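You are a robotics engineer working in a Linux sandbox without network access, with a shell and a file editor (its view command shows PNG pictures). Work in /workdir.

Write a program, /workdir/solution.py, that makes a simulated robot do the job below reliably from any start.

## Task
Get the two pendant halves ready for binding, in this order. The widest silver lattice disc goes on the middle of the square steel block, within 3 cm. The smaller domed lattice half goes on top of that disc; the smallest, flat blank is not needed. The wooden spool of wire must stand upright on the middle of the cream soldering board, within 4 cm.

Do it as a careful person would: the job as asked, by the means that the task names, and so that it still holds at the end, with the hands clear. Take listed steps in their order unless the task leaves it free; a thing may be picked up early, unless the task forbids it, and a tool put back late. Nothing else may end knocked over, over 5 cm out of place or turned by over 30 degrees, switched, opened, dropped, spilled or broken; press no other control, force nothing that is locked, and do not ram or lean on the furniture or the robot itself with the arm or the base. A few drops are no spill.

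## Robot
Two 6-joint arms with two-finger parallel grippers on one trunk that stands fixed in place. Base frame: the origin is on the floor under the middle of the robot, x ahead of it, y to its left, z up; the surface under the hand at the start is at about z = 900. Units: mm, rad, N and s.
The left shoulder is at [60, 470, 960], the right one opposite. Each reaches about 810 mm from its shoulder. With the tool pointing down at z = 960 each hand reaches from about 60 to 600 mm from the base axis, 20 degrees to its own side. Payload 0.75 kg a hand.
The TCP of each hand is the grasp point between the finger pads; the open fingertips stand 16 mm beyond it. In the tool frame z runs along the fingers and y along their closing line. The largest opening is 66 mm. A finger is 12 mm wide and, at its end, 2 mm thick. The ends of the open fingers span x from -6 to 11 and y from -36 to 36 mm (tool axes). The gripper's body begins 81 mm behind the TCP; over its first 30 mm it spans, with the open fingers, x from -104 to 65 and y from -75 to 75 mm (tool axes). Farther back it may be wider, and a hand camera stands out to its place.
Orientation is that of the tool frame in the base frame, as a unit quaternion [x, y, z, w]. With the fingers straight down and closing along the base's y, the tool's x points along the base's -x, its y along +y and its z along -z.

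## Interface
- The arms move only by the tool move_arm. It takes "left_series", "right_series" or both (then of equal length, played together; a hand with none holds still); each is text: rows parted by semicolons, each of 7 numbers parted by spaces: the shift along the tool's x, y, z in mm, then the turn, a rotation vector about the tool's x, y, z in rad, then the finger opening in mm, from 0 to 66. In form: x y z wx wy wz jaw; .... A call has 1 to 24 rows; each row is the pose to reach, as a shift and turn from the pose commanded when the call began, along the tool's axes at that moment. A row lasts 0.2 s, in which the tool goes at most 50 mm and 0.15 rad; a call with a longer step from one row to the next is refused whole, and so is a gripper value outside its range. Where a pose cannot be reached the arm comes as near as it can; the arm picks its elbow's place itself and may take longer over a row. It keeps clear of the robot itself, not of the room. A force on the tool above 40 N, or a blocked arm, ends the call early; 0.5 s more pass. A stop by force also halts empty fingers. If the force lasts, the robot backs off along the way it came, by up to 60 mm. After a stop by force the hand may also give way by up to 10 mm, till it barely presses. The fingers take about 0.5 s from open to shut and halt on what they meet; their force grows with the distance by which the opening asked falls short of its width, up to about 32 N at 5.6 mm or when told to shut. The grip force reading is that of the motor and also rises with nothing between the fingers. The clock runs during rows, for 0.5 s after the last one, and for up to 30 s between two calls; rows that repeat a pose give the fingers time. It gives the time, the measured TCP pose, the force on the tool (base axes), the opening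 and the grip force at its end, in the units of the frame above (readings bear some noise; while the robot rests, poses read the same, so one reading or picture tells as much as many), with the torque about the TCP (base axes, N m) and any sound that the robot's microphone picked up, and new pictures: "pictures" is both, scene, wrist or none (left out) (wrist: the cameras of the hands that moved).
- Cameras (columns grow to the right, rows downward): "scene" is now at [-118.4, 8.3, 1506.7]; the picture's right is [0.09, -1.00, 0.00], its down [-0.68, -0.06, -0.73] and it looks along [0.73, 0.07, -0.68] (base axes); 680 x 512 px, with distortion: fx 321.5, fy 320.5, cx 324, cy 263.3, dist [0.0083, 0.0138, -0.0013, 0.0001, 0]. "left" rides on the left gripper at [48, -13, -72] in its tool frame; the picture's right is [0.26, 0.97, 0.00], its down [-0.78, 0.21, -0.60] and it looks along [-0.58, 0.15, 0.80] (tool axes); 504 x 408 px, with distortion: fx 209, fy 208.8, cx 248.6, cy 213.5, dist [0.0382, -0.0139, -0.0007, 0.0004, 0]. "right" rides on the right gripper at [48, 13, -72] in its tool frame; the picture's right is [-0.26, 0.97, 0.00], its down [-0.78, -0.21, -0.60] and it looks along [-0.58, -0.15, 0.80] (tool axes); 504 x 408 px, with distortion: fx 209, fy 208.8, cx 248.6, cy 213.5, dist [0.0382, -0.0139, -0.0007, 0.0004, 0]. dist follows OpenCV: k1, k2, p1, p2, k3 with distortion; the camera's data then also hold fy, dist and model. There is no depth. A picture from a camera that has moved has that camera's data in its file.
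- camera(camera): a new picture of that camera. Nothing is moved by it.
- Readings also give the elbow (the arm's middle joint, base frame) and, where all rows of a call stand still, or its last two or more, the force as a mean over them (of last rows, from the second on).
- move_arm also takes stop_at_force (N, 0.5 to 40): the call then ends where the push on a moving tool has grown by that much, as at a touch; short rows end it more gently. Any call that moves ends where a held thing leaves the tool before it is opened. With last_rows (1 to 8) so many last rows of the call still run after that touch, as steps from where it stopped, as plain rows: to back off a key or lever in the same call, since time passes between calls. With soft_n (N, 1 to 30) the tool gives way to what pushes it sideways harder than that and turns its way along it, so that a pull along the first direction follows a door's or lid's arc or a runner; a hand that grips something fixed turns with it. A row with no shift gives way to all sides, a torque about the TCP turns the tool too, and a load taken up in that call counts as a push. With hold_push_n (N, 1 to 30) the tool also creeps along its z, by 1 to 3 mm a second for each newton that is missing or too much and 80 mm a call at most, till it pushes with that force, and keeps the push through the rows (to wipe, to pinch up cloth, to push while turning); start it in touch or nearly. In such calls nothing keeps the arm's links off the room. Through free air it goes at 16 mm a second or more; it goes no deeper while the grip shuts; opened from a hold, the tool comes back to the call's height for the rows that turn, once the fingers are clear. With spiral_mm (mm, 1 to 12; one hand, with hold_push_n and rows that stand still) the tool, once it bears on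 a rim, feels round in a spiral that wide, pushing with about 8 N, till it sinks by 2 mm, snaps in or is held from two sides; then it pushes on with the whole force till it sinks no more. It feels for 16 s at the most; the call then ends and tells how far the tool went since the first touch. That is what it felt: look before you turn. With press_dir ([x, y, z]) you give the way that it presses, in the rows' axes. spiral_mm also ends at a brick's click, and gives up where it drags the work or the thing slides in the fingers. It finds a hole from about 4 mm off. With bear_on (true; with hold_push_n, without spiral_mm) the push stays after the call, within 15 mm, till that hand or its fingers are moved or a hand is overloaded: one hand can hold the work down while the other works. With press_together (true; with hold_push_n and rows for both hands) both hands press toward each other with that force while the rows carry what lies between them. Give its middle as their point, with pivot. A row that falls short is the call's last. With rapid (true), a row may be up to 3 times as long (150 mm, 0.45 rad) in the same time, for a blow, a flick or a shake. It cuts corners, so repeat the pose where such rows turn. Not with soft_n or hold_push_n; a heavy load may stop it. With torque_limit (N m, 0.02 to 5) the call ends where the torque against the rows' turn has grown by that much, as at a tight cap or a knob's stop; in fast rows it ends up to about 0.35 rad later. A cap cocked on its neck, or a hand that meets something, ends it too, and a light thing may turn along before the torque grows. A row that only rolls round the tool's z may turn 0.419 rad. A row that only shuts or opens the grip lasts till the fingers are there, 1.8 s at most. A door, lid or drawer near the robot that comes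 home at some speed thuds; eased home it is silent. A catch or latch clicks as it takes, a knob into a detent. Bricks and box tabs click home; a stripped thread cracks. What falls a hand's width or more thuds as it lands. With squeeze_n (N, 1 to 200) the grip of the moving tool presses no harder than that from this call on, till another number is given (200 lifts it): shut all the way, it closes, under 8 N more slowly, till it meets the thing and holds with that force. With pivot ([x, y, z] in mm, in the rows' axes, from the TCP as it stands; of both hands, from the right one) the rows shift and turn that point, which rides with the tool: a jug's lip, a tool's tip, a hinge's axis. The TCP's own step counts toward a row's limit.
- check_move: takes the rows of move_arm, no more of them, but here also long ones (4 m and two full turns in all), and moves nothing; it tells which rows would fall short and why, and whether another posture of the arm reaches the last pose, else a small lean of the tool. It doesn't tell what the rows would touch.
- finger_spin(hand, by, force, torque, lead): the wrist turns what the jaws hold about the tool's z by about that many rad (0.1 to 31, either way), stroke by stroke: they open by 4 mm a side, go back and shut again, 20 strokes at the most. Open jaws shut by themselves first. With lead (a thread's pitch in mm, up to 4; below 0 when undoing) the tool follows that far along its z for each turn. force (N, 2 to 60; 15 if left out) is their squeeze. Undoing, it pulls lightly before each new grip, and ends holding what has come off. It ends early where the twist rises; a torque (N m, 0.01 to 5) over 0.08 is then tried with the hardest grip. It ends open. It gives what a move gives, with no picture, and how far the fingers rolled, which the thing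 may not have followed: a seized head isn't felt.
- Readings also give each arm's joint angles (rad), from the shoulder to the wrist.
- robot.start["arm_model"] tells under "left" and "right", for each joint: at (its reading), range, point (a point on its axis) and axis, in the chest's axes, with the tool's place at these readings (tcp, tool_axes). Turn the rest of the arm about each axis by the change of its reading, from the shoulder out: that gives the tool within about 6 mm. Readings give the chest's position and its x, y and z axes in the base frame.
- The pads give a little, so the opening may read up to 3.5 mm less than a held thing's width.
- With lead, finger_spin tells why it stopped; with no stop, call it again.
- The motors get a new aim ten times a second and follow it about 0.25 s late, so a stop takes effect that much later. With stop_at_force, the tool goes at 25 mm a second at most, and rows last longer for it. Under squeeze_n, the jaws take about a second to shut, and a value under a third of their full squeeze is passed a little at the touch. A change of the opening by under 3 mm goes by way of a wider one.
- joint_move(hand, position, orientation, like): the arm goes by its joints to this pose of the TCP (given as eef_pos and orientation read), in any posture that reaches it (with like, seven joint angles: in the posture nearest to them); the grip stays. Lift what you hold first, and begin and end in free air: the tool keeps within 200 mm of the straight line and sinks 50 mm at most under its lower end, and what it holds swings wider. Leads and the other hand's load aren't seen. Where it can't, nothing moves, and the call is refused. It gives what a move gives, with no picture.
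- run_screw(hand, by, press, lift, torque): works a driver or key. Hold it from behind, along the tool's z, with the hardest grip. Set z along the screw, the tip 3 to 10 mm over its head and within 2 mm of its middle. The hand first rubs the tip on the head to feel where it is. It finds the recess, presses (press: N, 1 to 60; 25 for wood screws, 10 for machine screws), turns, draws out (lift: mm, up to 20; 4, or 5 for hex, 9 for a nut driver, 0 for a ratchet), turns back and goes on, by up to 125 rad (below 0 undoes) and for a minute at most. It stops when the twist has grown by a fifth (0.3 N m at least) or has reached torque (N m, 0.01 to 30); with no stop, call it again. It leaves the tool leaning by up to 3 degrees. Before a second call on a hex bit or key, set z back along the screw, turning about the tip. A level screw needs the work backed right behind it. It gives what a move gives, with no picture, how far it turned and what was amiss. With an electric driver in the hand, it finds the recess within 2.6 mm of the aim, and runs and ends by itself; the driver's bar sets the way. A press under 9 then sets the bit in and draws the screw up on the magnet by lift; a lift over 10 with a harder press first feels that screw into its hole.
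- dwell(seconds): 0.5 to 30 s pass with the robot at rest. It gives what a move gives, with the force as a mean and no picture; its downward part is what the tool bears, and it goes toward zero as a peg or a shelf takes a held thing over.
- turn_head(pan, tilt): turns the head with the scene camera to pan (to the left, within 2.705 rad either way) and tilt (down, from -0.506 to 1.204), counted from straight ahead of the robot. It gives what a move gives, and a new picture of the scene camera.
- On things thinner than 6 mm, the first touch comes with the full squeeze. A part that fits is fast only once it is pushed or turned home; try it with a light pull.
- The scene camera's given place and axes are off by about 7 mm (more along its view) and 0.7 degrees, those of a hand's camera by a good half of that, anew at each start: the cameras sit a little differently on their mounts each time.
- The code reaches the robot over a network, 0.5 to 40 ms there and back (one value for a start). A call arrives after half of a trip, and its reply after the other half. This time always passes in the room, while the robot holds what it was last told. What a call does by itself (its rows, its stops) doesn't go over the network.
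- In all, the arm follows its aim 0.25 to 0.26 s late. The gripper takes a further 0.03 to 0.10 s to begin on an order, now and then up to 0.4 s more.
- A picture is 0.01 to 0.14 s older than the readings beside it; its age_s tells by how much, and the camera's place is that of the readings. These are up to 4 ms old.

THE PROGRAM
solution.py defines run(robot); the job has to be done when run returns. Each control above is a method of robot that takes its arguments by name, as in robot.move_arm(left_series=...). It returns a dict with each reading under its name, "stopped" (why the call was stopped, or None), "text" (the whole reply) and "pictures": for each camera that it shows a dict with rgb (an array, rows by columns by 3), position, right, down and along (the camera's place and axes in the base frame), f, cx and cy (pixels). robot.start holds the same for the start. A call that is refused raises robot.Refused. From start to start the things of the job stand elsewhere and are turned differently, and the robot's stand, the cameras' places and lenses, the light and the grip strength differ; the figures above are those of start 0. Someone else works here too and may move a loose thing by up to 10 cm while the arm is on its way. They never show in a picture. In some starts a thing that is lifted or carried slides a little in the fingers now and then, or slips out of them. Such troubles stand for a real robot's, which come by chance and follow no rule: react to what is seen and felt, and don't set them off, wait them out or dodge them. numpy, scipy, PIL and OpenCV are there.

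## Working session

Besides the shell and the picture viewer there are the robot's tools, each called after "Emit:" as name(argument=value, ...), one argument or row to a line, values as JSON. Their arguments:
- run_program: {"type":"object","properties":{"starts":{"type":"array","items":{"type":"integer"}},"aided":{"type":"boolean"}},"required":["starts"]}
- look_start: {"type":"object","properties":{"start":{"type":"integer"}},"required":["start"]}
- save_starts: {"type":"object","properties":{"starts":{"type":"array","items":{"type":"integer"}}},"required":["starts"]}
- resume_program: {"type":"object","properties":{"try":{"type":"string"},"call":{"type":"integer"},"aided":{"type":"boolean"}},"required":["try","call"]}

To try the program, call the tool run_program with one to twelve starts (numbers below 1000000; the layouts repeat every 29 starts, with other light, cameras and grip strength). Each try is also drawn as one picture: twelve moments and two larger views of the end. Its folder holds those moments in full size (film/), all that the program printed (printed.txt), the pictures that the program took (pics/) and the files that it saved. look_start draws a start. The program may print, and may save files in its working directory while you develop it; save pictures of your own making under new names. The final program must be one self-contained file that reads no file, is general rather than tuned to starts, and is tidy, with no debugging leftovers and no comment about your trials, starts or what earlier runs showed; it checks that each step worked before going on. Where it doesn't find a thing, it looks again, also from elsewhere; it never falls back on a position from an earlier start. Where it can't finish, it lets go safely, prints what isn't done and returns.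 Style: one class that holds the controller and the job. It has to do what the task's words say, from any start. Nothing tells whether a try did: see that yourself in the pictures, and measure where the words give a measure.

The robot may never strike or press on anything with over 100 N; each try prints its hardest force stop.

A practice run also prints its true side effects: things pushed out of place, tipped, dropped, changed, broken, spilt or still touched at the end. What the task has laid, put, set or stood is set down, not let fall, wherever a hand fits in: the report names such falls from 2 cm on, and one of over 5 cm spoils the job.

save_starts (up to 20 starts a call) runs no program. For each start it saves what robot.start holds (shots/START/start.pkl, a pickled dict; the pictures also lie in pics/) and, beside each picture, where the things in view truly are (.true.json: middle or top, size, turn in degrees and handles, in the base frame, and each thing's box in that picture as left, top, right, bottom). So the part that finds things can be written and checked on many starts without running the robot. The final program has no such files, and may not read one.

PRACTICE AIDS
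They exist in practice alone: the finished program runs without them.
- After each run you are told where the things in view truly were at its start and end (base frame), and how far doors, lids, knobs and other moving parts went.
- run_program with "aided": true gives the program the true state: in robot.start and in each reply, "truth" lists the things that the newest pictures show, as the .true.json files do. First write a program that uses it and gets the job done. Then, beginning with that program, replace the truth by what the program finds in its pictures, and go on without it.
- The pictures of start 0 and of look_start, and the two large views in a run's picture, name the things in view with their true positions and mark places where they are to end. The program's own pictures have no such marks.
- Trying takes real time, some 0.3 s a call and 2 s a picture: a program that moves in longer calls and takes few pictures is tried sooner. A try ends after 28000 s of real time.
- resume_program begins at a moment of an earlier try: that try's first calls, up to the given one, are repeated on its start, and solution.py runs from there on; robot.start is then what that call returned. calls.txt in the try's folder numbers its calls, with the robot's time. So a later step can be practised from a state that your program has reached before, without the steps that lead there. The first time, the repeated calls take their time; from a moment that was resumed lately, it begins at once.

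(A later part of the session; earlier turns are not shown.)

```bash
cd /workdir && cat src/00_head.py src/10_geometry.py src/12_arm.py
```

```text
"""Stack the two pendant halves on the steel block and stand the wire spool on the soldering board."""
from itertools import cycle, product
from types import SimpleNamespace

import cv2
import numpy as np
from scipy import ndimage
from scipy.optimize import least_squares
from scipy.spatial.transform import Rotation

UP = np.array([0.0, 0.0, 1.0])
HANDS = ("left", "right")

# The steps in their order: the thing, the slab it goes on, and how far from the middle it may be left (mm).
STEPS = {"disc": ("block", 18.0), "dome": ("block", 25.0), "spool": ("board", 25.0)}
ROUNDS = 24
GAZES = ((0.05, 0.8), (0.3, 0.9), (-0.25, 0.9), (0.0, 0.65))        # the head's pan and tilt
HEAD_ERROR = np.array([55.0, 55.0, 12.0])                           # how far off its camera may place a thing
DRIFT = 28.0                                                        # and how much that varies over the bench

# The things, in mm.
BENCH = 900.0
MIDDLE, EXTENT = np.array([490.0, 50.0, BENCH]), (300.0, 520.0)     # the part of the bench that is searched
SLABS = {"block": (100.0, 20.0), "board": (150.0, 14.0)}    # side, height
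RIM_RADIUS = 19.9                   # to the middle of a lattice piece's rim wire
HEIGHTS = {"blank": 2.0, "disc": 5.0, "dome": 8.0}
DEPTHS = {"blank": 0.0, "disc": 3.3, "dome": 6.9}
RIM_TILTS = np.array([(0, 0), (0.35, 0), (0.18, 0.3), (-0.18, 0.3), (-0.35, 0), (-0.18, -0.3), (0.18, -0.3)])
SPOOL_RADIUS, SPOOL_HEIGHT, FLANGE = 16.5, 50.0, 4.0
WIDTHS = {"disc": 2 * RIM_RADIUS, "dome": 2 * RIM_RADIUS, "spool": 31.0}
WOOD_HUE = 0.15 + 0.17j            # log(red / green) + i log(green / blue)

# The hand, in its tool frame.
TIP = np.array([7.6, 0.0, 17.0])    # between the fingertip corners that are lowest when the hand leans
PAD = np.array([2.7, 0.0, 2.0])
FINGER_OUTLINE = TIP + np.array([[4.9, 7.7, -20.0], [0, 0.7, 0], [-9.8, 0.7, 0], [-15.5, 1.7, -20.0]])
EYE = np.array([48.0, 0.0, -72.0])
WRIST = np.array([0.0, 0.0, -200.0])
OPEN, RIM_OPENING = 66.0, 56.0
SQUEEZE, BEARING = 20.0, 14.0       # N: the grip, and an upward push that friction alone does not give
RAISING_LEAN = 0.95                 # a quarter turn back from it still keeps the hand off the bench
TUMBLES = {"spool": np.pi / 2, "disc": 1.67, "dome": 1.67}
SPOOL_GRIP = 40.0                   # height of the pads above the spool's foot
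SPOOL_REACH = 770.0                 # a spool farther from the shoulder is taken with the very fingertips

# The arm: its span from shoulder to wrist, and how far friction lets each joint trail (rad) when it runs
# backward or forward, with the fingertips 300 mm and 700 mm from the shoulder.
SPAN = (165.0, 600.0)
TRAIL_NEAR = np.array([[-3, -11, -11, -3, -5, -3], [3, 14, 4, 3, 7, 3]]) / 1000
TRAIL_FAR = np.array([[-3, -43, -2, -3, -15, -3], [3, 7, 14, 3, -2, 3]]) / 1000
TRAVEL_HEIGHT = BENCH + 120
LOW, BERTH = 60.0, 50.0             # how high most things on the bench are at most, and the berth for tall ones
MARGIN = 22.0                       # under a carried thing, for the arm's sag
SLIDES = {"disc": 0.0, "dome": 0.0, "spool": 10.0}          # more of it for what may slide down in the fingers


# ---------------------------------------------------------------- geometry

def turn(vector):
    return cv2.Rodrigues(np.asarray(vector, float))[0]


def turn_vector(matrix):
    return Rotation.from_matrix(matrix).as_rotvec()


def length(vector):
    return float(np.linalg.norm(vector))


def at_height(point, z):
    return np.array([point[0], point[1], z], float)


def ahead(heading):
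    return np.array([np.cos(heading), np.sin(heading), 0.0])


def attitude(heading, lean, roll=0.0):
    """Tool axes with the fingers leaning from straight down toward the heading."""
    return turn(UP * heading) @ turn([roll, 0, 0]) @ turn([0, -lean, 0]) @ np.diag([-1.0, 1.0, -1.0])


def steps(poses, stride, twist):
    """The way through the poses, cut into steps no longer than stride (mm) and twist (rad)."""
    cut = []
    for (a, a_axes), (b, b_axes) in zip(poses[:-1], poses[1:]):
        swing = turn_vector(b_axes @ a_axes.T)
        count = int(np.ceil(max(length(b - a) / stride, length(swing) / twist, 1)))
        cut += [(a + (b - a) * k / count, turn(swing * k / count) @ a_axes) for k in range(1, count + 1)]
    return cut


def nearest(poses, pose):
    return int(np.argmin([length(place - pose[0]) + 150 * length(axes - pose[1]) for place, axes in poses]))


def level_grid(centre, half, step, z):
    """Points of a level rectangle; rows run along x and columns along y."""
    hx, hy = np.broadcast_to(half, 2)
    x, y = np.meshgrid(centre[0] + np.arange(-hx, hx + 1e-6, step),
                       centre[1] + np.arange(-hy, hy + 1e-6, step), indexing="ij")
    return np.stack([x, y, np.full_like(x, z)], -1)


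def circle(count):
    angle = np.linspace(0, 2 * np.pi, count, endpoint=False)
    return np.c_[np.cos(angle), np.sin(angle), np.zeros(count)]


# ----------------------------------------------------------------- cameras

def make_view(picture):
    axes = np.array([picture["right"], picture["down"], picture["along"]], float).T
    return SimpleNamespace(
        rgb=np.asarray(picture["rgb"], np.float32),
        lens=np.array([[picture["f"], 0, picture["cx"]],
                       [0, picture.get("fy", picture["f"]), picture["cy"]], [0, 0, 1.0]]),
        dist=np.array(picture.get("dist", np.zeros(5)), float),
        axes=Rotation.from_matrix(axes).as_matrix(),
        eye=np.array(picture["position"], float))


def project(view, points):
    """Pixels of base-frame points; those far outside the field of view land far off the picture."""
    local = (np.asarray(points, float) - view.eye) @ view.axes
    depth = np.maximum(local[..., 2], 1e-3)
    x, y = local[..., 0] / depth, local[..., 1] / depth
    r2 = x * x + y * y
    k1, k2, p1, p2, k3 = view.dist
    gain = 1 + r2 * (k1 + r2 * (k2 + r2 * k3))
    u = view.lens[0, 0] * (x * gain + 2 * p1 * x * y + p2 * (r2 + 2 * x * x)) + view.lens[0, 2]
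    v = view.lens[1, 1] * (y * gain + p1 * (r2 + 2 * y * y) + 2 * p2 * x * y) + view.lens[1, 2]
    return np.where((r2 < 3.2)[..., None], np.stack([u, v], -1), -1e4)


def along_sight(view, point, z):
    """The point at this height that the camera sees in line with the given one."""
    return view.eye + (point - view.eye) * (z - view.eye[2]) / (point[2] - view.eye[2])


def pick_pixels(image, pixels):
    pixels = pixels.astype(np.float32)
    return cv2.remap(image, pixels[..., 0], pixels[..., 1], cv2.INTER_LINEAR, borderMode=cv2.BORDER_CONSTANT)


def sample(view, image, points):
    return pick_pixels(image, project(view, points))


def blur(image, sigma):
    return cv2.GaussianBlur(image, (0, 0), sigma)


def greyness(rgb):
    """About 0.45 on the red bench and 1 on metal."""
    return (0.5 * (rgb[..., 1] + rgb[..., 2]) + 2) / (rgb[..., 0] + 4)


# -------------------------------------------------------------- kinematics

def make_arm(start, hand):
    model = start["arm_model"][hand]
    chest = np.array(start["chest position"], float)
    live = [i for i, axis in enumerate(model["axis"]) if length(axis) > 0.5]
    axes = np.array(model["axis"], float)[live]
    points = np.array(model["point"], float)[live] + chest
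    return SimpleNamespace(
        live=live, at=np.array(model["at"], float)[live], points=points, shoulder=points[1],
        limits=(np.array(model["range"], float)[live] + [0.05, -0.05]).T,
        axes=axes / np.linalg.norm(axes, axis=1)[:, None], tcp=np.array(model["tcp"], float) + chest,
        tool=Rotation.from_matrix(np.array(model["tool_axes"], float).T).as_matrix())


def forward(arm, angles):
    """TCP, tool axes and Jacobian at these joint angles."""
    rotation, shift, axes, points = np.eye(3), np.zeros(3), [], []
    for axis, point, change in zip(arm.axes, arm.points, angles - arm.at):
        axes.append(rotation @ axis)
        points.append(rotation @ point + shift)
        step = turn(axis * change)
        shift = shift + rotation @ (point - step @ point)
        rotation = rotation @ step
    tcp = rotation @ arm.tcp + shift
    return tcp, rotation @ arm.tool, np.vstack([np.cross(axes, tcp - np.array(points)).T, np.transpose(axes)])


def inverse(arm, tcp, axes, angles):
    """Joint angles near the given ones for a pose, damped where the wrist is nearly straight."""
    scale = np.array([1, 1, 1, 200, 200, 200.0])
    for _ in range(15):
        now, now_axes, jacobian = forward(arm, angles)
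        error = np.r_[tcp - now, turn_vector(axes @ now_axes.T)] * scale
        if length(error) < 0.05:
            break
        jacobian = jacobian * scale[:, None]
        step = np.linalg.solve(jacobian.T @ jacobian + 60 * np.eye(6), jacobian.T @ error)
        angles = angles + step / max(1.0, np.abs(step).max() / 0.2)
    return angles


def trail(arm, tip):
    return TRAIL_NEAR + (TRAIL_FAR - TRAIL_NEAR) * (length((tip - arm.shoulder)[:2]) - 300) / 400


def bearing(arm, point):
    return float(np.arctan2(point[1] - arm.shoulder[1], point[0] - arm.shoulder[0]))


def shoulder_to_wrist(arm, tip, axes):
    return tip + axes @ (WRIST - TIP) - arm.shoulder


def stretch(arm, tip, axes):
    """How far the arm is into the last 50 mm of its span, where friction shows large in the force readings."""
    return max(length(shoulder_to_wrist(arm, tip, axes)) - (SPAN[1] - 50), 0.0)


def within_reach(arm, tip, axes):
    """The tip, drawn level toward the shoulder as far as the arm's span demands."""
    wrist = shoulder_to_wrist(arm, tip, axes)
    excess = length(wrist[:2]) - np.sqrt(max(SPAN[1] ** 2 - wrist[2] ** 2, 0))
    return tip - max(excess, 0) * at_height(wrist, 0) / length(wrist[:2])


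def comfortable(arm, tip, axes, spare):
    """Whether the arm reaches a pose with some span to spare, its wrist bent and not rolled to its end."""
    wrist = shoulder_to_wrist(arm, tip, axes)
    span = length(wrist)
    if not SPAN[0] < span < SPAN[1] - spare or length(wrist[:2]) < 90:
        return False
    pitch = np.arcsin(wrist[2] / span) - np.arccos(span / (SPAN[1] + 6))
    forearm = np.cos(pitch) * at_height(wrist, 0) / length(wrist[:2]) + np.sin(pitch) * UP
    x, y, z = forearm @ axes
    bend, roll = np.arccos(np.clip(z, -1, 1)), np.arctan2(y, -x)
    return 0.25 < bend < 2.05 and abs(roll) < 2.6 and forearm[2] > axes[2, 2]


def facing(arm, tip, axes):
    """The hand's heading, counted within half a turn of the arm's own."""
    straight = bearing(arm, tip + axes @ (WRIST - TIP))
    closing = turn(-straight * UP) @ axes[:, 1]
    return straight + np.arctan2(-closing[0], closing[1])


def between(arm, start, end, share):
    """A (tip, axes) on the way from one to another, on which the hand swings round by the front."""
    swing = (facing(arm, *end) - facing(arm, *start)) * UP
    tilt = turn_vector(turn(-swing) @ end[1] @ start[1].T)
    return start[0] + share * (end[0] - start[0]), turn(share * swing) @ turn(share * tilt) @ start[1]


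# --------------------------------------------------------------- clearance

def hand_points(opening):
    """Points on the hand's outside, from its tip along the tool's axes."""
    points = [(x, side * (opening / 2 + y), z)
              for z, front, back, thick in ((17, 7.6, -2.2, 2.5), (-3, 12.5, -9, 9), (-23, 17.5, -16, 16),
                                            (-50, 25, -28, 28))
              for x in (front, back) for y in (0, thick) for side in (-1, 1)]
    points += [(x, y, z) for x, z in ((57, -63), (66, -78)) for y in (-25, 0, 25)]
    points += [(x, y, -81) for x in (38, -38, -104) for y in (-75, -38, 0, 38, 75)]
    points += [(38, y, z) for y in (-38, 38) for z in (-140, -200)]
    return np.array(points, float) - TIP


def side_gaps(points, posts):
    """Level distances from points to obstacles, which are upright posts: x, y, radius, top."""
    return np.hypot(points[:, None, 0] - posts[:, 0], points[:, None, 1] - posts[:, 1]) - posts[:, 2]


def clearance(points, posts):
    return float(np.maximum(side_gaps(points, posts), points[:, 2:] - posts[:, 3]).min(initial=100.0))


def rise_needed(points, posts):
    """How far points must rise to clear the posts near them."""
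    rise = posts[:, 3] + MARGIN - points[:, 2:]
    return float(rise[side_gaps(points, posts) < 16].max(initial=0.0))


def slab_posts(slab):
    cells = level_grid([0, 0], slab.side / 2 - 5, (slab.side - 10) / 9, 0).reshape(-1, 3) @ turn(UP * slab.yaw).T
    return np.c_[slab.centre[:2] + cells[:, :2], np.tile([7.0, slab.centre[2]], (len(cells), 1))]


def round_post(foot, radius, height):
    return np.array([[foot[0], foot[1], radius, foot[2] + height]])


def inset(slab, points):
    """How far points lie inside a slab's outline, seen from above."""
    return slab.side / 2 - np.abs(((points - slab.centre) @ turn(UP * slab.yaw))[..., :2]).max(-1)


def nearby(point, posts):
    return posts[side_gaps(point[None], posts)[0] < 200]


def free_places(posts):
    """Places with room all round, and more of it toward the bench's front edge."""
    places = level_grid([450, 0], (150, 420), 30.0, BENCH).reshape(-1, 3)
    return places[np.minimum(side_gaps(places, posts), side_gaps(places - [30, 0, 0], posts)).min(1) > 42]


def stance_cost(arm, point, hold, axes, opening, posts):
    """How stretched and how hemmed in the arm is with the tool's point `hold` at a point."""
    tip = point + axes @ (TIP - hold)
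    if not (comfortable(arm, tip, axes, 8) and comfortable(arm, tip + 35 * UP, axes, 2)):
        return np.inf
    room = clearance(tip + hand_points(opening) @ axes.T, posts)
    return (stretch(arm, tip, axes) / 55) ** 2 + (max(16 - room, 0) / 12) ** 2 if room > -20 else np.inf


def best_stance(arm, point, hold, lean, opening, posts, swings=(0, 0.25, -0.25, 0.5, -0.5, 0.8, -0.8, 1.1, -1.1)):
    """Cost and heading of the best stance at this lean."""
    straight = bearing(arm, point)
    return min((0.5 * abs(swing) + stance_cost(arm, point, hold, attitude(straight + swing, lean), opening, posts),
                straight + swing) for swing in swings)


def make_grip(name, hand, opening, heading, lean, **more):
    return SimpleNamespace(name=name, hand=hand, opening=opening, heading=heading, lean=lean, roll=0.0, **more)


def plan_grip(arms, name, source, target, source_posts, target_posts):
    """The hand, the lean and the headings with which a thing is best taken from source to target, or None."""
    if name == "spool":
        hold, height, opening, leans = PAD, SPOOL_GRIP, OPEN, np.arange(0.6, 1.16, 0.05)
    else:
        hold, height, opening, leans = TIP, 0.0, RIM_OPENING, np.arange(0.45, 0.96, 0.05)
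    source_posts, target_posts = nearby(source, source_posts), nearby(target, target_posts)
    least, best = np.inf, None
    for (hand, arm), lean in product(arms.items(), leans):
        distance = length((source - arm.shoulder)[:2])
        short = np.clip(distance - SPOOL_REACH, 0, 55) * (name == "spool")
        (first_cost, heading), (last_cost, last_heading) = (
            best_stance(arm, point + height * UP, hold, lean, opening, posts)
            for point, posts in ((source - short * ahead(bearing(arm, source)), source_posts), (target, target_posts)))
        cost = first_cost + last_cost + lean + distance / 2000 + short / 5
        if cost < least:
            least, best = cost, make_grip(name, hand, opening, heading, lean, width=WIDTHS[name], target=target,
                                          last_heading=last_heading, tumble=0.0)
    return best


def plan_lying_grip(arms, spool, footward, posts, tried):
    """A grip on a lying spool, unlike those tried in vain, or None.

    One that leans far toward the spool's foot can stand it up. One by its ends draws it out of a tight place.
    """
    middle, posts = spool.foot + SPOOL_RADIUS * UP, nearby(spool.foot, posts)
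    least, best = np.inf, None
    for (hand, arm), quarter, skew, lean in product(arms.items(), range(4), (0, 0.15, -0.15, 0.3, -0.3),
                                                    (RAISING_LEAN, 0.8, 0.65, 0.5, 0.3)):
        heading, by_ends = np.arctan2(spool.axis[1], spool.axis[0]) + quarter * np.pi / 2 + skew, quarter % 2
        way = ahead(heading)
        cost = stance_cost(arm, middle, PAD, attitude(heading, lean), OPEN, posts) + abs(skew) + 0.2 * lean
        cost += 2.0 + 4 * abs(skew) if by_ends else 1.6 * (lean < RAISING_LEAN or way @ footward < 0)
        cost += sum(abs(way @ ahead(other.heading)) > 0.9 for other in tried) - 0.2 * way @ ahead(bearing(arm, middle))
        if cost < least:
            width = SPOOL_HEIGHT if by_ends else WIDTHS["spool"]
            least, best = cost, make_grip("spool", hand, OPEN, heading, lean, width=width)
    return best


def plan_raising(arms, grip, to_foot, posts):
    """Give a fallen thing's grip its target: on end where the grip allows it, else lying so that the next does.

    to_foot is the angle from the grip's heading to the way in which the thing's foot points.
    """
    def effort(arm, heading, lean):
        return 3 * sum(stance_cost(arm, place + SPOOL_RADIUS * UP, PAD, attitude(heading + leeway, lean), OPEN, near)
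                       for leeway in (-0.2, 0.2))

    grip.tumble = TUMBLES[grip.name] * (np.cos(to_foot) > 0.7 and grip.lean == RAISING_LEAN)
    arm, lean = arms[grip.hand], grip.lean - grip.tumble
    least, start = np.inf, (grip.thing.foot, attitude(grip.heading, grip.lean))
    for place in free_places(posts):
        near = nearby(place, posts)
        for heading in bearing(arm, place) + np.linspace(-2.0, 2.0, 11):
            cost = (length(place - start[0]) + abs(place[1])) / 1000 + 0.1 * abs(heading - facing(arm, *start))
            cost += effort(arm, heading, lean)
            if cost < least:
                way = [between(arm, start, (place, attitude(heading, lean)), share) for share in (0.2, 0.4, 0.6, 0.8)]
                cost += 2 * sum(not comfortable(arm, tip, axes, 0) for tip, axes in way)
            if cost < least and not grip.tumble:
                cost += min(effort(other, heading + to_foot, RAISING_LEAN) for other in arms.values())
            if cost < least:
                least, grip.target, grip.last_heading = cost, place, heading
    return least < np.inf


def plan_carry(arm, start, end, body, floor, posts):
    """Waypoints from one (tip, axes) to another that keep the body clear, and as near the floor as may be."""
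    span = at_height(end[0] - start[0], 0)
    shares = np.linspace(0, 1, int(length(span) / 12 + length(turn_vector(end[1] @ start[1].T)) / 0.1) + 3)
    straight = [between(arm, start, end, share) for share in shares]
    across = np.cross(UP, span) / max(length(span), 100.0)
    ways = []
    for bulge in (0, 35, -35, 70, -70, 110, -110):
        way = [(at_height(tip + bulge * np.sin(np.pi * share) * across, floor - (body @ axes[2]).min()), axes)
               for share, (tip, axes) in zip(shares, straight)]
        rises = ndimage.maximum_filter1d([rise_needed(tip + body @ axes.T, posts) for tip, axes in way], 5)
        way = [(tip + rise * UP, axes) for (tip, axes), rise in zip(way, rises)]
        strain = np.mean([not comfortable(arm, tip, axes, 0) for tip, axes in way])
        stretched = np.mean([stretch(arm, tip, axes) for tip, axes in way])
        ways.append((rises.max() + rises.mean() + 0.1 * abs(bulge) + 500 * strain + 2 * stretched, way))
    return min(ways, key=lambda option: option[0])[1] + [end]
```

```bash
cd /workdir && sed -n 1,430p src/50_control.py
```

```text
class PendantJob:
    """The controller and the job. A step that cannot go on raises RuntimeError, and the bench is surveyed anew."""

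    def __init__(self, robot):
        self.robot = robot
        self.reply = robot.start
        self.arms = {hand: make_arm(robot.start, hand) for hand in HANDS}
        self.command = {hand: self.pose(hand) for hand in HANDS}
        self.jaw = dict.fromkeys(HANDS, OPEN)
        self.parked = dict.fromkeys(HANDS, False)
        self.mounts = {}
        self.gazes = cycle(GAZES)
        self.gaze = next(self.gazes)
        self.scene = None
        self.offset = np.zeros(3)       # where the working hand finds things, less where the head sees them
        self.footward = np.zeros(3)     # which way the foot of a lying spool points, where that is known
        self.held = None
        self.before = None              # the head's picture from before the spool was taken up
        self.changes = []               # and the places that differed from it afterwards
        self.sighted = []               # the spool as a hand's camera saw it, where the head's saw it wrongly
        self.examined = []
        self.done = []
        for hand in HANDS:
            if hand in robot.start.get("pictures", {}):
                self.hand_view(hand, robot.start)

    # ------------------------------------------------------------ readings

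    def pose(self, hand):
        return (np.array(self.reply[hand + "_eef_pos"], float),
                Rotation.from_quat(self.reply[hand + "_orientation"]).as_matrix())

    def tip(self, hand):
        tcp, axes = self.pose(hand)
        return tcp + axes @ TIP

    def axes(self, hand):
        return self.pose(hand)[1]

    def gap(self, hand):
        return float(self.reply[hand + "_finger_gap"])

    def hand_view(self, hand, reply=None):
        """A new picture from a hand's camera, whose mount is calibrated on the open fingers."""
        view = make_view((reply or self.robot.camera(camera=hand))["pictures"][hand])
        tcp, axes = self.pose(hand)
        known = self.mounts.get(hand)
        if self.gap(hand) > OPEN - 2 and (known is None or known.contrast < 0.6):
            local = SimpleNamespace(**{**vars(view), "eye": axes.T @ (view.eye - tcp), "axes": axes.T @ view.axes})
            mount = calibrate_mount(local, self.gap(hand))
            if mount and (known is None or mount.contrast > known.contrast):
                known = self.mounts[hand] = mount
        if known:
            view.eye, view.axes = tcp + axes @ known.eye, axes @ known.axes
        return view

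    # -------------------------------------------------------------- motion

    def send(self, hand, poses, **options):
        """Play TCP poses as rows and keep track of the commanded pose.

        On a stretched arm the joints' friction alone can trip the force limit, so such a move is resumed once.
        """
        resume = True
        while poses:
            batch, poses = poses[:24], poses[24:]
            origin, frame = self.command[hand]
            rows = [(*(frame.T @ (tcp - origin)), *turn_vector(frame.T @ axes), self.jaw[hand]) for tcp, axes in batch]
            series = "; ".join(" ".join(f"{value:.5f}" for value in row) for row in rows)
            self.reply = self.robot.move_arm(**{hand + "_series": series}, **options)
            here, stop = self.pose(hand), self.reply["stopped"]
            self.command[hand] = here if stop else batch[-1]
            if stop:
                if not (resume and "force" in stop and stretch(self.arms[hand], self.tip(hand), here[1]) > 10):
                    raise RuntimeError(stop)
                resume, poses = False, steps([here] + batch[nearest(batch, here):] + poses, 10.0, 0.1)
            elif "out of reach" in self.reply["text"]:
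                way = steps([(origin, frame)] + batch, 1.0, 0.005)
                self.command[hand] = way[nearest(way, here)]
                raise RuntimeError(f"a pose was out of the {hand} hand's reach")

    def follow(self, hand, waypoints, stride=32.0):
        """Take the tip through (place, axes) waypoints, leading each joint by what its friction will cost."""
        arm = self.arms[hand]
        angles = inverse(arm, *self.pose(hand), np.array(self.reply[hand + "_joint angles"], float)[arm.live])
        backward, onward = trail(arm, self.tip(hand))
        lead = np.clip(inverse(arm, *self.command[hand], angles) - angles, backward - 0.02, onward + 0.015)
        way, commands = [(self.tip(hand), self.axes(hand))], [self.command[hand]]
        for pose in waypoints:
            wide = abs(facing(arm, *pose) - facing(arm, *way[-1])) > 2
            way += [between(arm, way[-1], pose, 0.5), pose] if wide else [pose]
        for tip, axes in steps(way, stride, 0.11):
            wanted = np.clip(inverse(arm, within_reach(arm, tip, axes) - axes @ TIP, axes, angles), *arm.limits)
            run = wanted - angles
            backward, onward = trail(arm, tip)
            needed = np.where(run > 0, onward, backward)
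            rate = np.where((needed - lead) * run > 0, 6.0, 0.15) * np.abs(run)
            lead = lead + np.clip(needed - lead, -rate, rate)
            angles = wanted
            commands.append(forward(arm, angles + lead)[:2])
        self.send(hand, steps(commands, 48.0, 0.145))

    def reach(self, hand, tip, axes, stride=12.0, within=4.0):
        """Go straight to a pose, and correct what the readings say is still missing."""
        tip = within_reach(self.arms[hand], tip, axes)
        for _ in range(3):
            if length(self.tip(hand) - tip) < within and length(self.axes(hand) - axes) < 0.03:
                break
            self.follow(hand, [(tip, axes)], stride)

    def nudge(self, hand, shift, roll=0.0):
        """Shift the command, and raise the closing line's left end by the roll."""
        tcp, axes = self.command[hand]
        self.send(hand, steps([(tcp, axes), (tcp + shift, turn(roll * np.cross(axes[:, 1], UP)) @ axes)], 4.0, 0.1))

    def set_jaw(self, hand, opening, **options):
        self.jaw[hand] = opening
        self.send(hand, [self.command[hand]] * 3, **options)

    def sink(self, hand, goal, beyond=0.0, roll=None):
        """Lower the tip in small steps onto the goal, or this far beyond it. True if it came to bear on something.

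        The tip bears when it stays behind the command; above the goal that may just be the joints' friction.
        """
        slack, sliding, roll = 0.0, False, self.axes(hand)[2, 1] if roll is None else roll
        for _ in range(60):
            before = self.tip(hand)
            error = goal - before
            if error[2] > beyond - 0.6:
                break
            drop = float(np.clip(abs(error[2]) - 3, 1.5, 4.0 if error[2] < 0 else 2.5))
            askew = np.clip(roll - self.axes(hand)[2, 1], -0.03, 0.03)
            self.nudge(hand, at_height(np.clip(0.6 * error, -4, 4) * (slack == 0), -drop),
                       0.7 * askew * (slack == 0 and abs(askew) > 0.01))
            followed = before[2] - self.tip(hand)[2] > 0.62 * drop
            slack, sliding = 0.0 if followed else slack + drop, sliding or followed
            if self.reply[hand + "_force"][2] > BEARING or slack > (5 if sliding and error[2] > -4 else 36):
                self.nudge(hand, min(slack + 2, 7 if self.held else 3) * UP)
                return True
        return False

    def rest_pose(self, hand, outward):
        """A high pose near the shoulder, turned outward by this angle."""
        arm = self.arms[hand]
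        heading = outward * np.sign(arm.shoulder[1])
        return at_height(arm.shoulder + 290 * ahead(heading), BENCH + 225), attitude(heading, 0)

    def look_down_on(self, hand, place, heading):
        """Bring an empty hand over a place, above everything on the bench, and take as steep a picture as it can."""
        for way, lean in product((heading, bearing(self.arms[hand], place)), np.arange(0.1, 1.2, 0.05)):
            axes = attitude(way, lean)
            tip = at_height(place - (TRAVEL_HEIGHT - place[2]) * np.tan(lean) * ahead(way), TRAVEL_HEIGHT)
            if comfortable(self.arms[hand], tip, axes, 32 - 20 * lean):
                break
        else:
            raise RuntimeError(f"the {hand} hand cannot look at {place[:2].round()}")
        here = self.tip(hand)
        if self.parked[hand]:
            via = [self.rest_pose(hand, 0.3), self.rest_pose(hand, -0.4)]
        else:
            via = [(at_height(here, max(here[2], TRAVEL_HEIGHT)), self.axes(hand))]
        self.parked[hand], self.jaw[hand] = False, OPEN
        self.follow(hand, via + [(tip, axes)])
        return self.hand_view(hand)

    def park(self, hand):
        if not self.parked[hand]:
            here = self.tip(hand)
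            if here[2] < TRAVEL_HEIGHT - 15:
                self.follow(hand, [(at_height(here, TRAVEL_HEIGHT), self.axes(hand))], 20.0)
            self.jaw[hand] = OPEN
            self.follow(hand, [self.rest_pose(hand, outward) for outward in (-0.4, 0.3, 1.0)])
            self.parked[hand] = True

    # ------------------------------------------------------------ surveying

    def survey(self):
        """Look at the bench with both hands out of the way, and take back steps that no longer hold."""
        for hand in HANDS:
            self.park(hand)
        self.reply = self.robot.turn_head(pan=self.gaze[0], tilt=self.gaze[1])
        view = make_view(self.reply["pictures"]["scene"])
        if self.before:
            self.changes, self.before = changed_places(self.before, view) + self.changes[:5], None
        self.scene = read_scene(view, self.changes)
        self.scene.spools += self.sighted
        self.sighted = []
        for name, slab in self.scene.slabs.items():
            if slab.seen < 0.6:
                self.look_elsewhere(name)
        for name in self.done:
            slab, tolerance = STEPS[name]
            middle = self.scene.slabs[slab].centre
            if all(thing.lying or length(thing.foot - middle) > tolerance + 10 for thing in self.candidates(name)):
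                print(f"The {name} is no longer on the middle of the {slab}.")
                self.done = self.done[:self.done.index(name)]
                break

    def look_elsewhere(self, name):
        self.gaze = next(self.gazes)
        raise RuntimeError(f"the {name} is not in view")

    def candidates(self, name):
        return self.scene.spools if name == "spool" else self.scene.lattices

    def history(self, thing):
        """The candidates examined before at the same place."""
        return [seen for seen in self.examined
                if seen is not thing and seen.lying == thing.lying and length(seen.foot - thing.foot) < 12]

    def likeliest(self, name):
        """The candidate to examine next: one known to be the thing, else the one that disappointed least."""
        def order(thing):
            kinds = [seen.kind for seen in self.history(thing)]
            misses = sum(4 if kind else 1 for kind in kinds if kind != name)
            return -1 if name in [thing.kind] + kinds[-1:] else misses, not thing.clear, thing.rank

        if not self.candidates(name):
            self.look_elsewhere(name)
        return min(self.candidates(name), key=order)

    def obstacles(self, thing, over=None):
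        """The posts of everything but the thing itself, and but what lies at or under the place `over`."""
        slabs = [slab for slab in self.scene.slabs.values() if over is None or inset(slab, over) < 0]
        loose = [other for other in self.scene.spools + self.scene.lattices
                 if other.clear and length(other.foot - thing.foot) > 30
                 and (over is None or length(other.foot - over) > 25)]
        return np.vstack([thing.others] + [other.posts for other in slabs + loose])

    def plan(self, name, thing, arms):
        """A grip that takes the thing to its slab or, where no hand can, to a free place where another hand can."""
        def grip_for(source, target):
            return plan_grip(arms, name, source, target, self.obstacles(thing, source), self.obstacles(thing, target))

        if thing.lying:
            tried = [seen.grip for seen in self.history(thing) if hasattr(seen, "grip")]
            return plan_lying_grip(arms, thing, self.footward, self.obstacles(thing, thing.foot), tried)
        middle = self.scene.slabs[STEPS[name][0]].centre
        places = sorted(free_places(self.obstacles(thing)), key=lambda place: length(place - middle))
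        relays = (grip_for(thing.foot, place) for place in places[:40] if grip_for(place, middle))
        return grip_for(thing.foot, middle) or next(filter(None, relays), None)

    def arm_in_scene(self, hand):
        """The arm, for planning, in the frame in which the head sees things."""
        return SimpleNamespace(shoulder=self.arms[hand].shoulder - self.offset)

    def note_offset(self, thing, found):
        """Once a step has shown the head's error, a thing that is found farther off than that has been moved."""
        change = at_height(found - self.offset - thing.foot, 0)
        if self.done and length(change) > DRIFT:
            thing.foot = thing.foot + change
        self.offset = np.clip(found - thing.foot, -HEAD_ERROR, HEAD_ERROR)

    def replan(self, grip, found):
        """Suit the grip to where the hand's camera has found the thing."""
        self.note_offset(grip.thing, found)
        vars(grip).update(vars(self.plan(grip.name, grip.thing, {grip.hand: self.arm_in_scene(grip.hand)}) or grip))

    def plan_righting(self, grip, to_foot):
        arms = {hand: self.arm_in_scene(hand) for hand in HANDS}
        if not plan_raising(arms, grip, to_foot, self.obstacles(grip.thing)):
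            raise RuntimeError(f"there is no room to turn the {grip.name} the right way up")

    # ------------------------------------------------------------- handling

    def level(self, grip, tilt):
        """Axes of the grip, trimmed by the tilt that level things appear to have: the hand's own error."""
        grip.roll, pitch = np.clip((turn(-UP * grip.heading) @ [*tilt, 0])[:2], -0.12, 0.12)
        if self.held is None:
            grip.lean = min(grip.lean, (1.18 if grip.name == "spool" else 0.95) - pitch)
        return attitude(grip.heading, grip.lean, grip.roll)

    def look_aslant(self, grip, rim):
        axes = attitude(grip.heading, grip.lean)
        self.follow(grip.hand, [(rim.centre + rise * UP, axes) for rise in (70, 38)], 20.0)
        return self.hand_view(grip.hand)

    def examine_half(self, grip):
        """What kind of lattice piece a candidate is, by two near looks, and its rim.

        Pieces may lie close together, so a rim that the last look there did not take for this one is passed over.
        """
        thing = grip.thing
        last = [seen for seen in self.examined[:-1] if length(seen.foot - thing.foot) < 70][-1:]
        passed = [seen.rim for seen in last if seen.kind != grip.name and hasattr(seen, "rim")]
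        view = self.look_down_on(grip.hand, thing.foot, grip.heading)
        steep = find_rim(view, thing.foot + 5 * UP, 56, RIM_TILTS, but=passed)
        if steep.seen < 0.45:
            return None, steep
        thing.rim = steep.centre
        self.replan(grip, steep.centre)
        slant = find_rim(self.look_aslant(grip, steep), steep.centre, 18, steep.tilt + 0.3 * RIM_TILTS)
        depth, agreement = bowl_depth(steep, slant)
        if slant.seen < 0.4 or agreement < 0.3:
            return None, slant
        thing.upturned = depth < -2     # only the piece that fell from the hand lies so
        return grip.name if thing.upturned else min(DEPTHS, key=lambda name: abs(DEPTHS[name] - depth)), slant

    def sight_spool(self, grip):
        """The spool at a candidate, from above. If it lies otherwise than the head saw it, the work starts anew."""
        thing = grip.thing
        view = self.look_down_on(grip.hand, thing.foot + 25 * UP, grip.heading)
        spool = find_spool(view, thing.foot, 80, thing.lying)
        if not spool.real or spool.seen < 0.6:
            spool = max(spool, find_spool(view, thing.foot, 80, not thing.lying), key=credit)
        seen = spool_candidate(spool.centre - self.offset, spool.lying, spool.axis, -np.inf)
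        astray = thing.lying and length(seen.foot - thing.foot) > DRIFT
        if spool.real and (astray or abs(spool.axis @ thing.axis) < 0.94):
            seen.kind, self.sighted = "spool", [seen]
            raise RuntimeError(f"the spool {'lies' if spool.lying else 'stands'} otherwise than it seemed from afar")
        thing.axis = spool.axis
        return spool

    def examine_spool(self, grip):
        """Whether a candidate is the spool, and its outline once two near looks in a row agree on its place."""
        hand, spool = grip.hand, self.sight_spool(grip)
        for _ in range(3):
            if not spool.real:
                break
            self.replan(grip, spool.centre)
            axes = attitude(grip.heading, grip.lean)
            eye = axes @ (EYE - TIP)
            if spool.lying:
                back = (65 + 60 * grip.lean) * ahead(grip.heading)      # keeps the near end inside the picture
                tip = at_height(spool.centre - back - eye, spool.centre[2] + 55)
            else:
                tip = at_height(spool.centre - 45 * axes[:, 2], spool.centre[2] + 105 - eye[2])
            if axes[:, 1] @ self.axes(hand)[:, 1] < 0:
                self.look_down_on(hand, spool.centre, bearing(self.arms[hand], spool.centre))
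            self.follow(hand, [(tip, axes)], 20.0)
            before, spool = spool, find_spool(self.hand_view(hand), spool.centre, 20, spool.lying)
            if spool.real and length(spool.centre - before.centre) < 14:
                return "spool", spool
        return None, spool

    def prepare_turning(self, grip, rim):
        """An upturned piece is stood on its edge, a little past upright, from where it sinks onto its bowl."""
        foot = grip.thing.foot
        cost, heading = best_stance(self.arm_in_scene(grip.hand), foot, TIP, RAISING_LEAN, grip.opening,
                                    self.obstacles(grip.thing, foot), np.linspace(-1.8, 1.8, 19))
        if cost < 1.5:
            self.follow(grip.hand, [(at_height(rim.centre, TRAVEL_HEIGHT), attitude(way, 0.3))
                                    for way in (grip.heading, heading)])
            grip.heading, grip.lean = heading, RAISING_LEAN
        self.plan_righting(grip, 0.0)
        return find_rim(self.look_aslant(grip, rim), grip.thing.rim, 18, 0.15 * RIM_TILTS, 0.04, upturned=True)

    def surround_half(self, grip, rim):
        """Bring the fingertips down on both sides of a rim; gives the foot of the piece."""
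        upturned = grip.thing.upturned
        if upturned:
            rim = self.prepare_turning(grip, rim)
        hand, axes = grip.hand, self.level(grip, rim.tilt)
        height = 0.7 if upturned else HEIGHTS[grip.name] - 0.7
        self.jaw[hand] = grip.opening
        self.reach(hand, rim.centre + 12 * UP, axes, 8.0)
        rim = find_rim(self.hand_view(hand), rim.centre, 10, [rim.tilt], 0.01, 6.0, upturned=upturned)
        if rim.seen < 0.4:
            raise RuntimeError(f"the {grip.name} is no longer under the hand")
        foot = rim.centre - height * UP
        self.sink(hand, foot + max(height - 5.0, 0.4) * UP, 7.0 * upturned, grip.roll)
        if length(self.tip(hand) - foot) > 7:
            raise RuntimeError(f"the fingers did not get down around the {grip.name}")
        return foot

    def surround_spool(self, grip, spool):
        """Slide the fingers along both sides of the spool; gives its foot."""
        hand, axes = grip.hand, self.level(grip, spool.tilt)
        tip = spool.centre + turn([*spool.tilt, 0]) @ UP * SPOOL_GRIP + axes @ (TIP - PAD)
        self.reach(hand, tip - 38 * axes[:, 2], axes)
        self.reach(hand, tip, axes, 8.0, 3.0)
        if length(self.tip(hand) - tip) > 20:
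            raise RuntimeError("the fingers do not reach around the spool")
        return spool.centre

    def surround_lying_spool(self, grip, spool):
        """Settle where a lying spool goes and bring the fingers down beside it; gives the point under its middle."""
        hand, axes = grip.hand, attitude(grip.heading, grip.lean)
        x, y, _ = turn(-grip.heading * UP) @ spool.axis * (-1 if spool.hole else 1)
        to_foot = np.arctan2(round(y), round(x))
        self.plan_righting(grip, to_foot)
        self.footward = ahead(grip.last_heading + to_foot) * (not grip.tumble)
        tip = spool.centre + axes @ (TIP - PAD) + (SPOOL_RADIUS + 2) * UP
        self.follow(hand, [(tip + 45 * UP, axes)], 16.0)
        self.reach(hand, tip + 25 * UP, axes, 8.0)
        self.sink(hand, tip)
        if length(self.tip(hand) - tip) > 7:
            raise RuntimeError("the fingers did not get down around the spool")
        return spool.centre

    def check_hold(self):
        grip = self.held
        if abs(self.gap(grip.hand) - grip.width) > 5:
            raise RuntimeError(f"the fingers, {self.gap(grip.hand):.0f} mm apart, do not hold the {grip.name}")

    def grasp(self, grip, foot):
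        """Shut the fingers, and note the point of the thing that it will be set down on."""
        if grip.tumble:
            far, high = (SPOOL_HEIGHT / 2, SPOOL_RADIUS) if grip.name == "spool" else (RIM_RADIUS, 0.0)
            foot = foot + far * ahead(grip.heading) + high * UP
        self.held = grip
        grip.origin, grip.origin_axes = self.tip(grip.hand), self.axes(grip.hand)
        grip.foot = grip.origin_axes.T @ (foot - grip.origin) * [1, 0, 1]
        try:
            self.set_jaw(grip.hand, 0.0, squeeze_n=SQUEEZE)
            self.check_hold()
        except RuntimeError:
            self.release()
            raise

    def tip_over(self, place, axes):
        """Where the tip is when the held thing hangs clear above a place."""
        return place + (MARGIN + SLIDES[self.held.name]) * UP - axes @ self.held.foot

    def carry(self, place, axes):
        """Take the held thing, low over the bench and around what stands there, till it hangs over a place."""
        grip = self.held
        hand = grip.hand
        body = np.vstack([grip.foot + ring(RIM_RADIUS, 0, 12)[0] @ axes, hand_points(self.gap(hand))])
        doubt = 0.0 if self.done else max(length(self.offset) - DRIFT, 0.0)
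        posts = self.obstacles(grip.thing) + np.insert(self.offset + SLIDES[grip.name] * UP, 2, doubt)
        way = plan_carry(self.arms[hand], (self.tip(hand), self.axes(hand)), (self.tip_over(place, axes), axes),
                         body, BENCH + self.offset[2] + MARGIN, posts)
        self.reach(hand, *way[0], 10.0, 5.0)
        self.check_hold()
        self.follow(hand, way[1:], 16.0)
        self.reach(hand, *way[-1], 10.0, 6.0)
        self.check_hold()
```

```bash
cd /workdir && sed -n 430,600p src/50_control.py; cat src/90_run.py
```

```text
        self.check_hold()

    def hover(self, place, axes):
        self.reach(self.held.hand, self.tip_over(place, axes), axes)
        self.check_hold()

    def sight_goal(self):
        """Carry the held thing to its slab and find there, with the hand's camera, where its foot is to go."""
        grip = self.held
        name = STEPS[grip.name][0]
        back = (80 if name == "board" else 32) * ahead(grip.heading)
        middle = grip.target + self.offset
        self.carry(middle - back, attitude(grip.heading, grip.lean, grip.roll))
        for _ in range(3):
            slab = find_slab(self.hand_view(grip.hand), name, middle, 120, True)
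            moved = length(slab.centre - middle)
            if slab.seen > 0.45 and moved < 45:
                break
            if slab.seen > 0.35:
                middle = at_height(slab.centre, middle[2])
            else:
                back = back + 25 * ahead(grip.heading)
            self.carry(middle - back, attitude(grip.heading, grip.lean, grip.roll))
        else:
            raise RuntimeError(f"the {name} is not where it was seen")
        axes = self.level(grip, slab.tilt)
        if grip.name != "dome":
            return slab.centre, axes
        self.hover(slab.centre + 16 * UP, axes)
        disc = find_rim(self.hand_view(grip.hand), slab.centre + 4 * UP, 20, [slab.tilt], 0.01, 4.0)
        if disc.seen < 0.3:
            if length(grip.thing.foot - grip.target) < STEPS["disc"][1]:
                grip.thing.kind = "disc"
            raise RuntimeError("the disc does not show on the block")
        return at_height(disc.centre, slab.centre[2] + 1.3), axes

    def set_down(self, foot, axes):
        """Lower the held thing till it bears, let go and lift the fingers off it."""
        grip = self.held
        self.hover(foot, axes)
        if not self.sink(grip.hand, foot - axes @ grip.foot, 30.0):
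            raise RuntimeError(f"nothing bears the {grip.name} where it is to go")
        self.check_hold()
        self.release()

    def release(self):
        grip, self.held = self.held, None
        hand, axes = grip.hand, self.axes(grip.hand)
        self.set_jaw(hand, grip.opening)
        away = 15 * UP - 45 * axes[:, 2] if grip.name == "spool" else 40 * UP
        self.reach(hand, self.tip(hand) + away, axes, 10.0, 8.0)

    def put_back(self):
        grip = self.held
        self.check_hold()
        if length((self.tip(grip.hand) - grip.origin)[:2]) > 10:
            self.carry(grip.origin + grip.origin_axes @ grip.foot, grip.origin_axes)
        self.sink(grip.hand, grip.origin, 25.0)
        self.release()

    def let_down(self):
        self.sink(self.held.hand, at_height(self.tip(self.held.hand), BENCH + self.offset[2]))
        self.release()

    def recover(self):
        """After a trouble, put back what is still held; failing that, let it down where it is and let go."""
        for action in (self.put_back, self.let_down, self.release):
            if self.held:
                self.attempt(lambda: self.set_jaw(self.held.hand, 0.0))
                if self.gap(self.held.hand) > 2:
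                    self.attempt(action)
                else:
                    self.held = None

    # -------------------------------------------------------------- the job

    def confirm(self, grip, goal):
        """Look at what was set down: it has to be where it was put, and that near the middle of its slab."""
        slab_name, tolerance = STEPS[grip.name]
        view = self.look_down_on(grip.hand, goal, grip.heading)
        slab = find_slab(view, slab_name, goal, 40, True)
        if grip.name == "spool":
            found = find_spool(view, goal, 30)
            there = found.real
        else:
            found = find_rim(view, at_height(goal, slab.centre[2] + 6), 16, [slab.tilt], 0.01, 4.0)
            there = found.seen > 0.3
        off = length((found.centre - slab.centre)[:2])
        if not there or slab.seen < 0.4 or off > tolerance:
            raise RuntimeError(f"the {grip.name} does not show on the middle of the {slab_name}")
        print(f"The {grip.name} is {off:.0f} mm from the middle of the {slab_name}.")
        self.done.append(grip.name)
        self.offset = np.clip(slab.centre - grip.target, -HEAD_ERROR, HEAD_ERROR)
        if grip.name == "disc":
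            self.examined.append(SimpleNamespace(kind="disc", foot=grip.target, lying=False, rim=found.centre))

    def pick_up(self, name):
        thing = self.likeliest(name)
        thing.others = other_things(self.scene, thing)
        self.examined.append(thing)
        grip = self.plan(name, thing, self.arms)
        if not grip:
            raise RuntimeError(f"no hand can take the {name} from {thing.foot[:2].round()} to its place")
        grip.thing = thing
        thing.kind, outline = (self.examine_spool if name == "spool" else self.examine_half)(grip)
        if thing.kind != name:
            self.gaze = next(self.gazes)
            raise RuntimeError(f"looking for the {name} at {thing.foot[:2].round()} showed {thing.kind or 'nothing'}")
        thing.grip = grip
        if name == "spool":
            foot = (self.surround_lying_spool if thing.lying else self.surround_spool)(grip, outline)
        else:
            foot = self.surround_half(grip, outline)
        self.note_offset(thing, foot)
        self.before = self.scene.view if name == "spool" else None
        self.grasp(grip, foot)

    def put_down(self):
        grip = self.held
        grip.heading, grip.lean = grip.last_heading, grip.lean - grip.tumble
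        if grip.target[2] == BENCH:
            goal, axes = grip.target + self.offset, attitude(grip.heading, grip.lean, grip.roll)
            self.carry(goal, axes)
            self.set_down(goal, axes)
        else:
            goal, axes = self.sight_goal()
            self.set_down(goal, axes)
            self.confirm(grip, goal)

    def attempt(self, action):
        try:
            return action()
        except (RuntimeError, self.robot.Refused) as trouble:
            print(f"Trouble: {trouble}.")

    def advance(self):
        """One round of work; True once the survey shows the whole job done."""
        self.survey()
        if len(self.done) == len(STEPS):
            return True
        self.pick_up(list(STEPS)[len(self.done)])
        self.put_down()
        return False

    def run(self):
        for _ in range(ROUNDS):
            if self.attempt(self.advance):
                print("The job is done.")
                return
            self.recover()
        self.attempt(self.survey)
        print("Not done: " + (", ".join(f"placing the {name}" for name in STEPS if name not in self.done) or "nothing"))


def run(robot):
    PendantJob(robot).run()
```

```bash
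cd /workdir && cat brief.sh dev2.py hook_res.py; ls runs | tail -20; cat runs/027_start159/printed.txt | head -50
```

```text
#!/bin/bash
# brief.sh run start from to
awk -v a=$3 -v b=$4 '{ if ($1 ~ /^[0-9]+$/) n=$1; if (n>=a && n<=b) print }' runs/$(printf %03d $1)_start$2/debug.txt | grep -v -e "park/" -e "picture" -e "tilt \[-\?0\. *-\?0\.\]" -e "tilt \[ 0\. -0\.\]" -e calibrate -e plan_carry | sed 's/  */ /g; s/\/follow//; s/\/nudge//; s/\.[0-9]\([], ]\)/\1/g; s/surround_//; s/\[ /[/g' | cut -c1-${5:-130}


import pickle, traceback, inspect, builtins
np.set_printoptions(precision=1,suppress=True,linewidth=200)
DBG=[]
def dbg(*a): DBG.append(' '.join(str(x) for x in a))
def print(*a): dbg('PRINT',*a); builtins.print(*a)
NAMES={'disc':'part-formed pendant half','dome':'finished pendant half','spool':'binding wire spool','block':'steel bench block','board':'soldering board'}
class Rec:
    def __init__(s,robot):
        s.r=robot; s.start=robot.start; s.Refused=robot.Refused; s.log=[('start',{},robot.start)]; s.T={}; s.job=None; s.upd(robot.start)
    def upd(s,r):
        for th in r.get('truth') or []:
            if 'centre' in th and 'size' in th:
                old=s.T.get(th['name']); s.T[th['name']]=th
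                if old and 'ring' not in th['name'].split() and (length(np.array(old['centre'])-th['centre'])>2.5 or abs(old.get('tilt',0)-th.get('tilt',0))>2): dbg('      T',th['name'][:9],th['centre'],th.get('tilt'))
    def __getattr__(s,n):
        def f(**kw):
            st=[fr.function for fr in inspect.stack(0)[1:8] if fr.function not in('send','attempt','run','advance','hand_view','pick_up','put_down','<lambda>','w')]
            tag='/'.join(st[:3][::-1]); r=getattr(s.r,n)(**kw)
            if n=='move_arm':
                h='left' if 'left_series' in kw else 'right'; R=Rotation.from_quat(r[h+'_orientation']).as_matrix()
                dbg(' ',len(s.log),tag,h[0],np.array(r[h+'_eef_pos'])+R@TIP,'F',r[h+'_force'],r[h+'_finger_gap'])
            s.upd(r)
            s.log.append((n+':'+tag,dict(kw=kw,reply=s.job.reply if n=='camera' else None,cmd=dict(s.job.command),T=dict(s.T)),r)); return r
        return f
def spy(name,show):
    g=globals()[name]
    def w(*a,**k):
        r=g(*a,**k); dbg('   *',name,show(r)); return r
    globals()[name]=w
def run(robot):
    DBG.clear(); R=Rec(robot); j=R.job=PendantJob(R)
    fit=lambda r:f'{r.centre} tilt {np.degrees(r.tilt)} seen {r.seen:.2f} score {getattr(r,"score",0):.2f}'+(f' dip {r.dip:.2f} {r.axis}' if hasattr(r,'dip') else '')
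    for n in('find_rim','find_slab','find_spool'): spy(n,fit)
    spy('bowl_depth',lambda r:f'{r[0]} {r[1]:.2f}'); spy('calibrate_mount',lambda r:r and f'{r.eye} {r.contrast:.2f}')
    spy('plan_grip',lambda g:g and f'{g.name} {g.hand} cost - lean {g.lean:.2f} head {g.heading:.2f} {g.last_heading:.2f}')
    spy('plan_lying_grip',lambda g:g and f'{g.hand} lean {g.lean:.2f} head {g.heading:.2f}')
    spy('plan_carry',lambda w:f'top {max(p[2] for p,_ in w):.0f} first {w[0][0]} mid {w[len(w)//2][0]} end {w[-1][0]}')
    spy('read_scene',lambda S:' '.join(f'{"Y" if t.lying else k}{t.foot.astype(int)}{"+" if t.clear else "-"}{t.rank:.1f}' for k,T in(('S',S.spools),('L',S.lattices)) for t in T))
    hv=j.hand_view
    def hand_view(h,reply=None):
        v=hv(h,reply); R.log[-1][1]['cam']=(v.eye,v.axes); dbg(' ',len(R.log)-1,'picture'); return v
    j.hand_view=hand_view
    try:
        globals().get('hook',lambda *a:None)(j,R); j.run()
    except Exception: dbg(traceback.format_exc()); builtins.print(traceback.format_exc()[-300:])
    finally: pickle.dump(R.log,open('log.pkl','wb')); open('debug.txt','w').write('\n'.join(DBG)+'\n')
MODEL={'left': {'at': [0.86516, 0.06964, 0.0, 1.34687, 0.00175, 1.7359, 0.86499], 'range': [[-3.05433, 3.05433], [-1.81514, 1.22173], [0.0, 0.0], [0.03491, 3.10669], [-3.05433, 3.05433], [-1.8326, 2.19911], [-3.05433, 3.05433]], 'point': [[60.0, 470.0, -48.0], [60.0, 470.0, 0.0], [60.0, 470.0, 0.0], [112.1, 408.9, 295.1], [240.2, 258.5, 325.9], [304.3, 183.3, 341.2], [303.4, 184.0, 236.5]], 'axis': [[0.0, 0.0, -1.0], [0.7612, 0.6485, 0.0], [0.0, 0.0, 0.0], [0.7612, 0.6485, 0.0], [-0.6408, 0.7521, -0.1536], [0.7614, 0.6483, -0.0017], [0.0083, -0.0071, 0.9999]], 'slides': [False, False, False, False, False, False, False], 'tcp': [302.7, 184.7, 141.5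], 'tool_axes': [[-1.0, -0.0003, 0.0075], [-0.0003, 1.0, 0.0071], [-0.0075, 0.0071, -0.9999]]}, 'right': {'at': [1.07233, 0.47211, 0.0, 0.75782, 0.0007, 1.92457, 1.07128], 'range': [[-3.05433, 3.05433], [-1.81514, 1.22173], [0.0, 0.0], [0.03491, 3.10669], [-3.05433, 3.05433], [-1.8326, 2.19911], [-3.05433, 3.05433]], 'point': [[60.0, -470.0, -48.1], [60.0, -470.0, 0.0], [60.0, -470.0, 0.0], [150.6, -303.6, 240.1], [240.7, -138.0, 307.0], [285.7, -55.2, 340.4], [285.0, -56.4, 235.7]], 'axis': [[0.0, 0.0, 1.0], [-0.8783, 0.478, 0.0], [0.0, 0.0, 0.0], [-0.8783, 0.478, 0.0], [0.4505, 0.8278, 0.3343], [-0.8785, 0.4778, 0.0007], [-0.0068, -0.011, -0.9999]], 'slides': [False, False, False, False, False, False, False], 'tcp': [284.5, -57.4, 140.7], 'tool_axes': [[-1.0, -0.0005, 0.006], [-0.0006, 0.9999, -0.011], [-0.006, -0.011, -0.9999]]}}
_run=run
def run(robot):
    robot.start.setdefault('arm_model',MODEL); _run(robot)
def hook(j,R):
    global ROUNDS; ROUNDS=5
    j.command={h:(np.array(c[0]),np.array(c[1])) for h,c in {'left': ([625.1207961329864, 60.95548499213771, 1011.6166694550825], [[-0.42273718481602063, 0.5816893313401461, 0.6949322228670064], [0.34042867508070523, 0.8125879083164783, -0.47308477933732573], [-0.8398818903611516, 0.03658432810513493, -0.541534853153954]]), 'right': ([222.09563144610553, -722.787030939684, 1141.0130111399765], [[-0.5358809440477166, 0.8442899262564768, -0.0024767374429139643], [0.8442438779999334, 0.5358789286118708, 0.00927622387758634], [0.009159053780907582, 0.0028799811851255653, -0.9999539076588542]])}.items()}; j.done=['disc', 'dome']
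024_start129
024_start132
024_start133
024_start135
024_start136
024_start137
025_start148
025_start149
025_start150
025_start151
025_start152
025_start153
025_start154
025_start155
025_start156
025_start157
025_start158
025_start159
026_start159
027_start159
Trouble: stopped in row 4 (left hand): the force on the tool passed its limit at 40 N (the readings are from after the stop); the commanded pose is now the measured one.
Trouble: stopped in row 6 (left hand): the force on the tool passed its limit at 40 N (the readings are from after the stop); the commanded pose is now the measured one.
Trouble: stopped in row 6 (left hand): the force on the tool passed its limit at 40 N (the readings are from after the stop); the commanded pose is now the measured one.
Trouble: stopped in row 6 (left hand): the force on the tool passed its limit at 40 N (the readings are from after the stop); the commanded pose is now the measured one.
Trouble: stopped in row 6 (left hand): the force on the tool passed its limit at 40 N (the readings are from after the stop); the commanded pose is now the measured one.
Trouble: looking for the spool at [754.  66.] showed nothing.
Trouble: no hand can take the spool from [740.  66.] to its place.
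Not done: placing the spool
```

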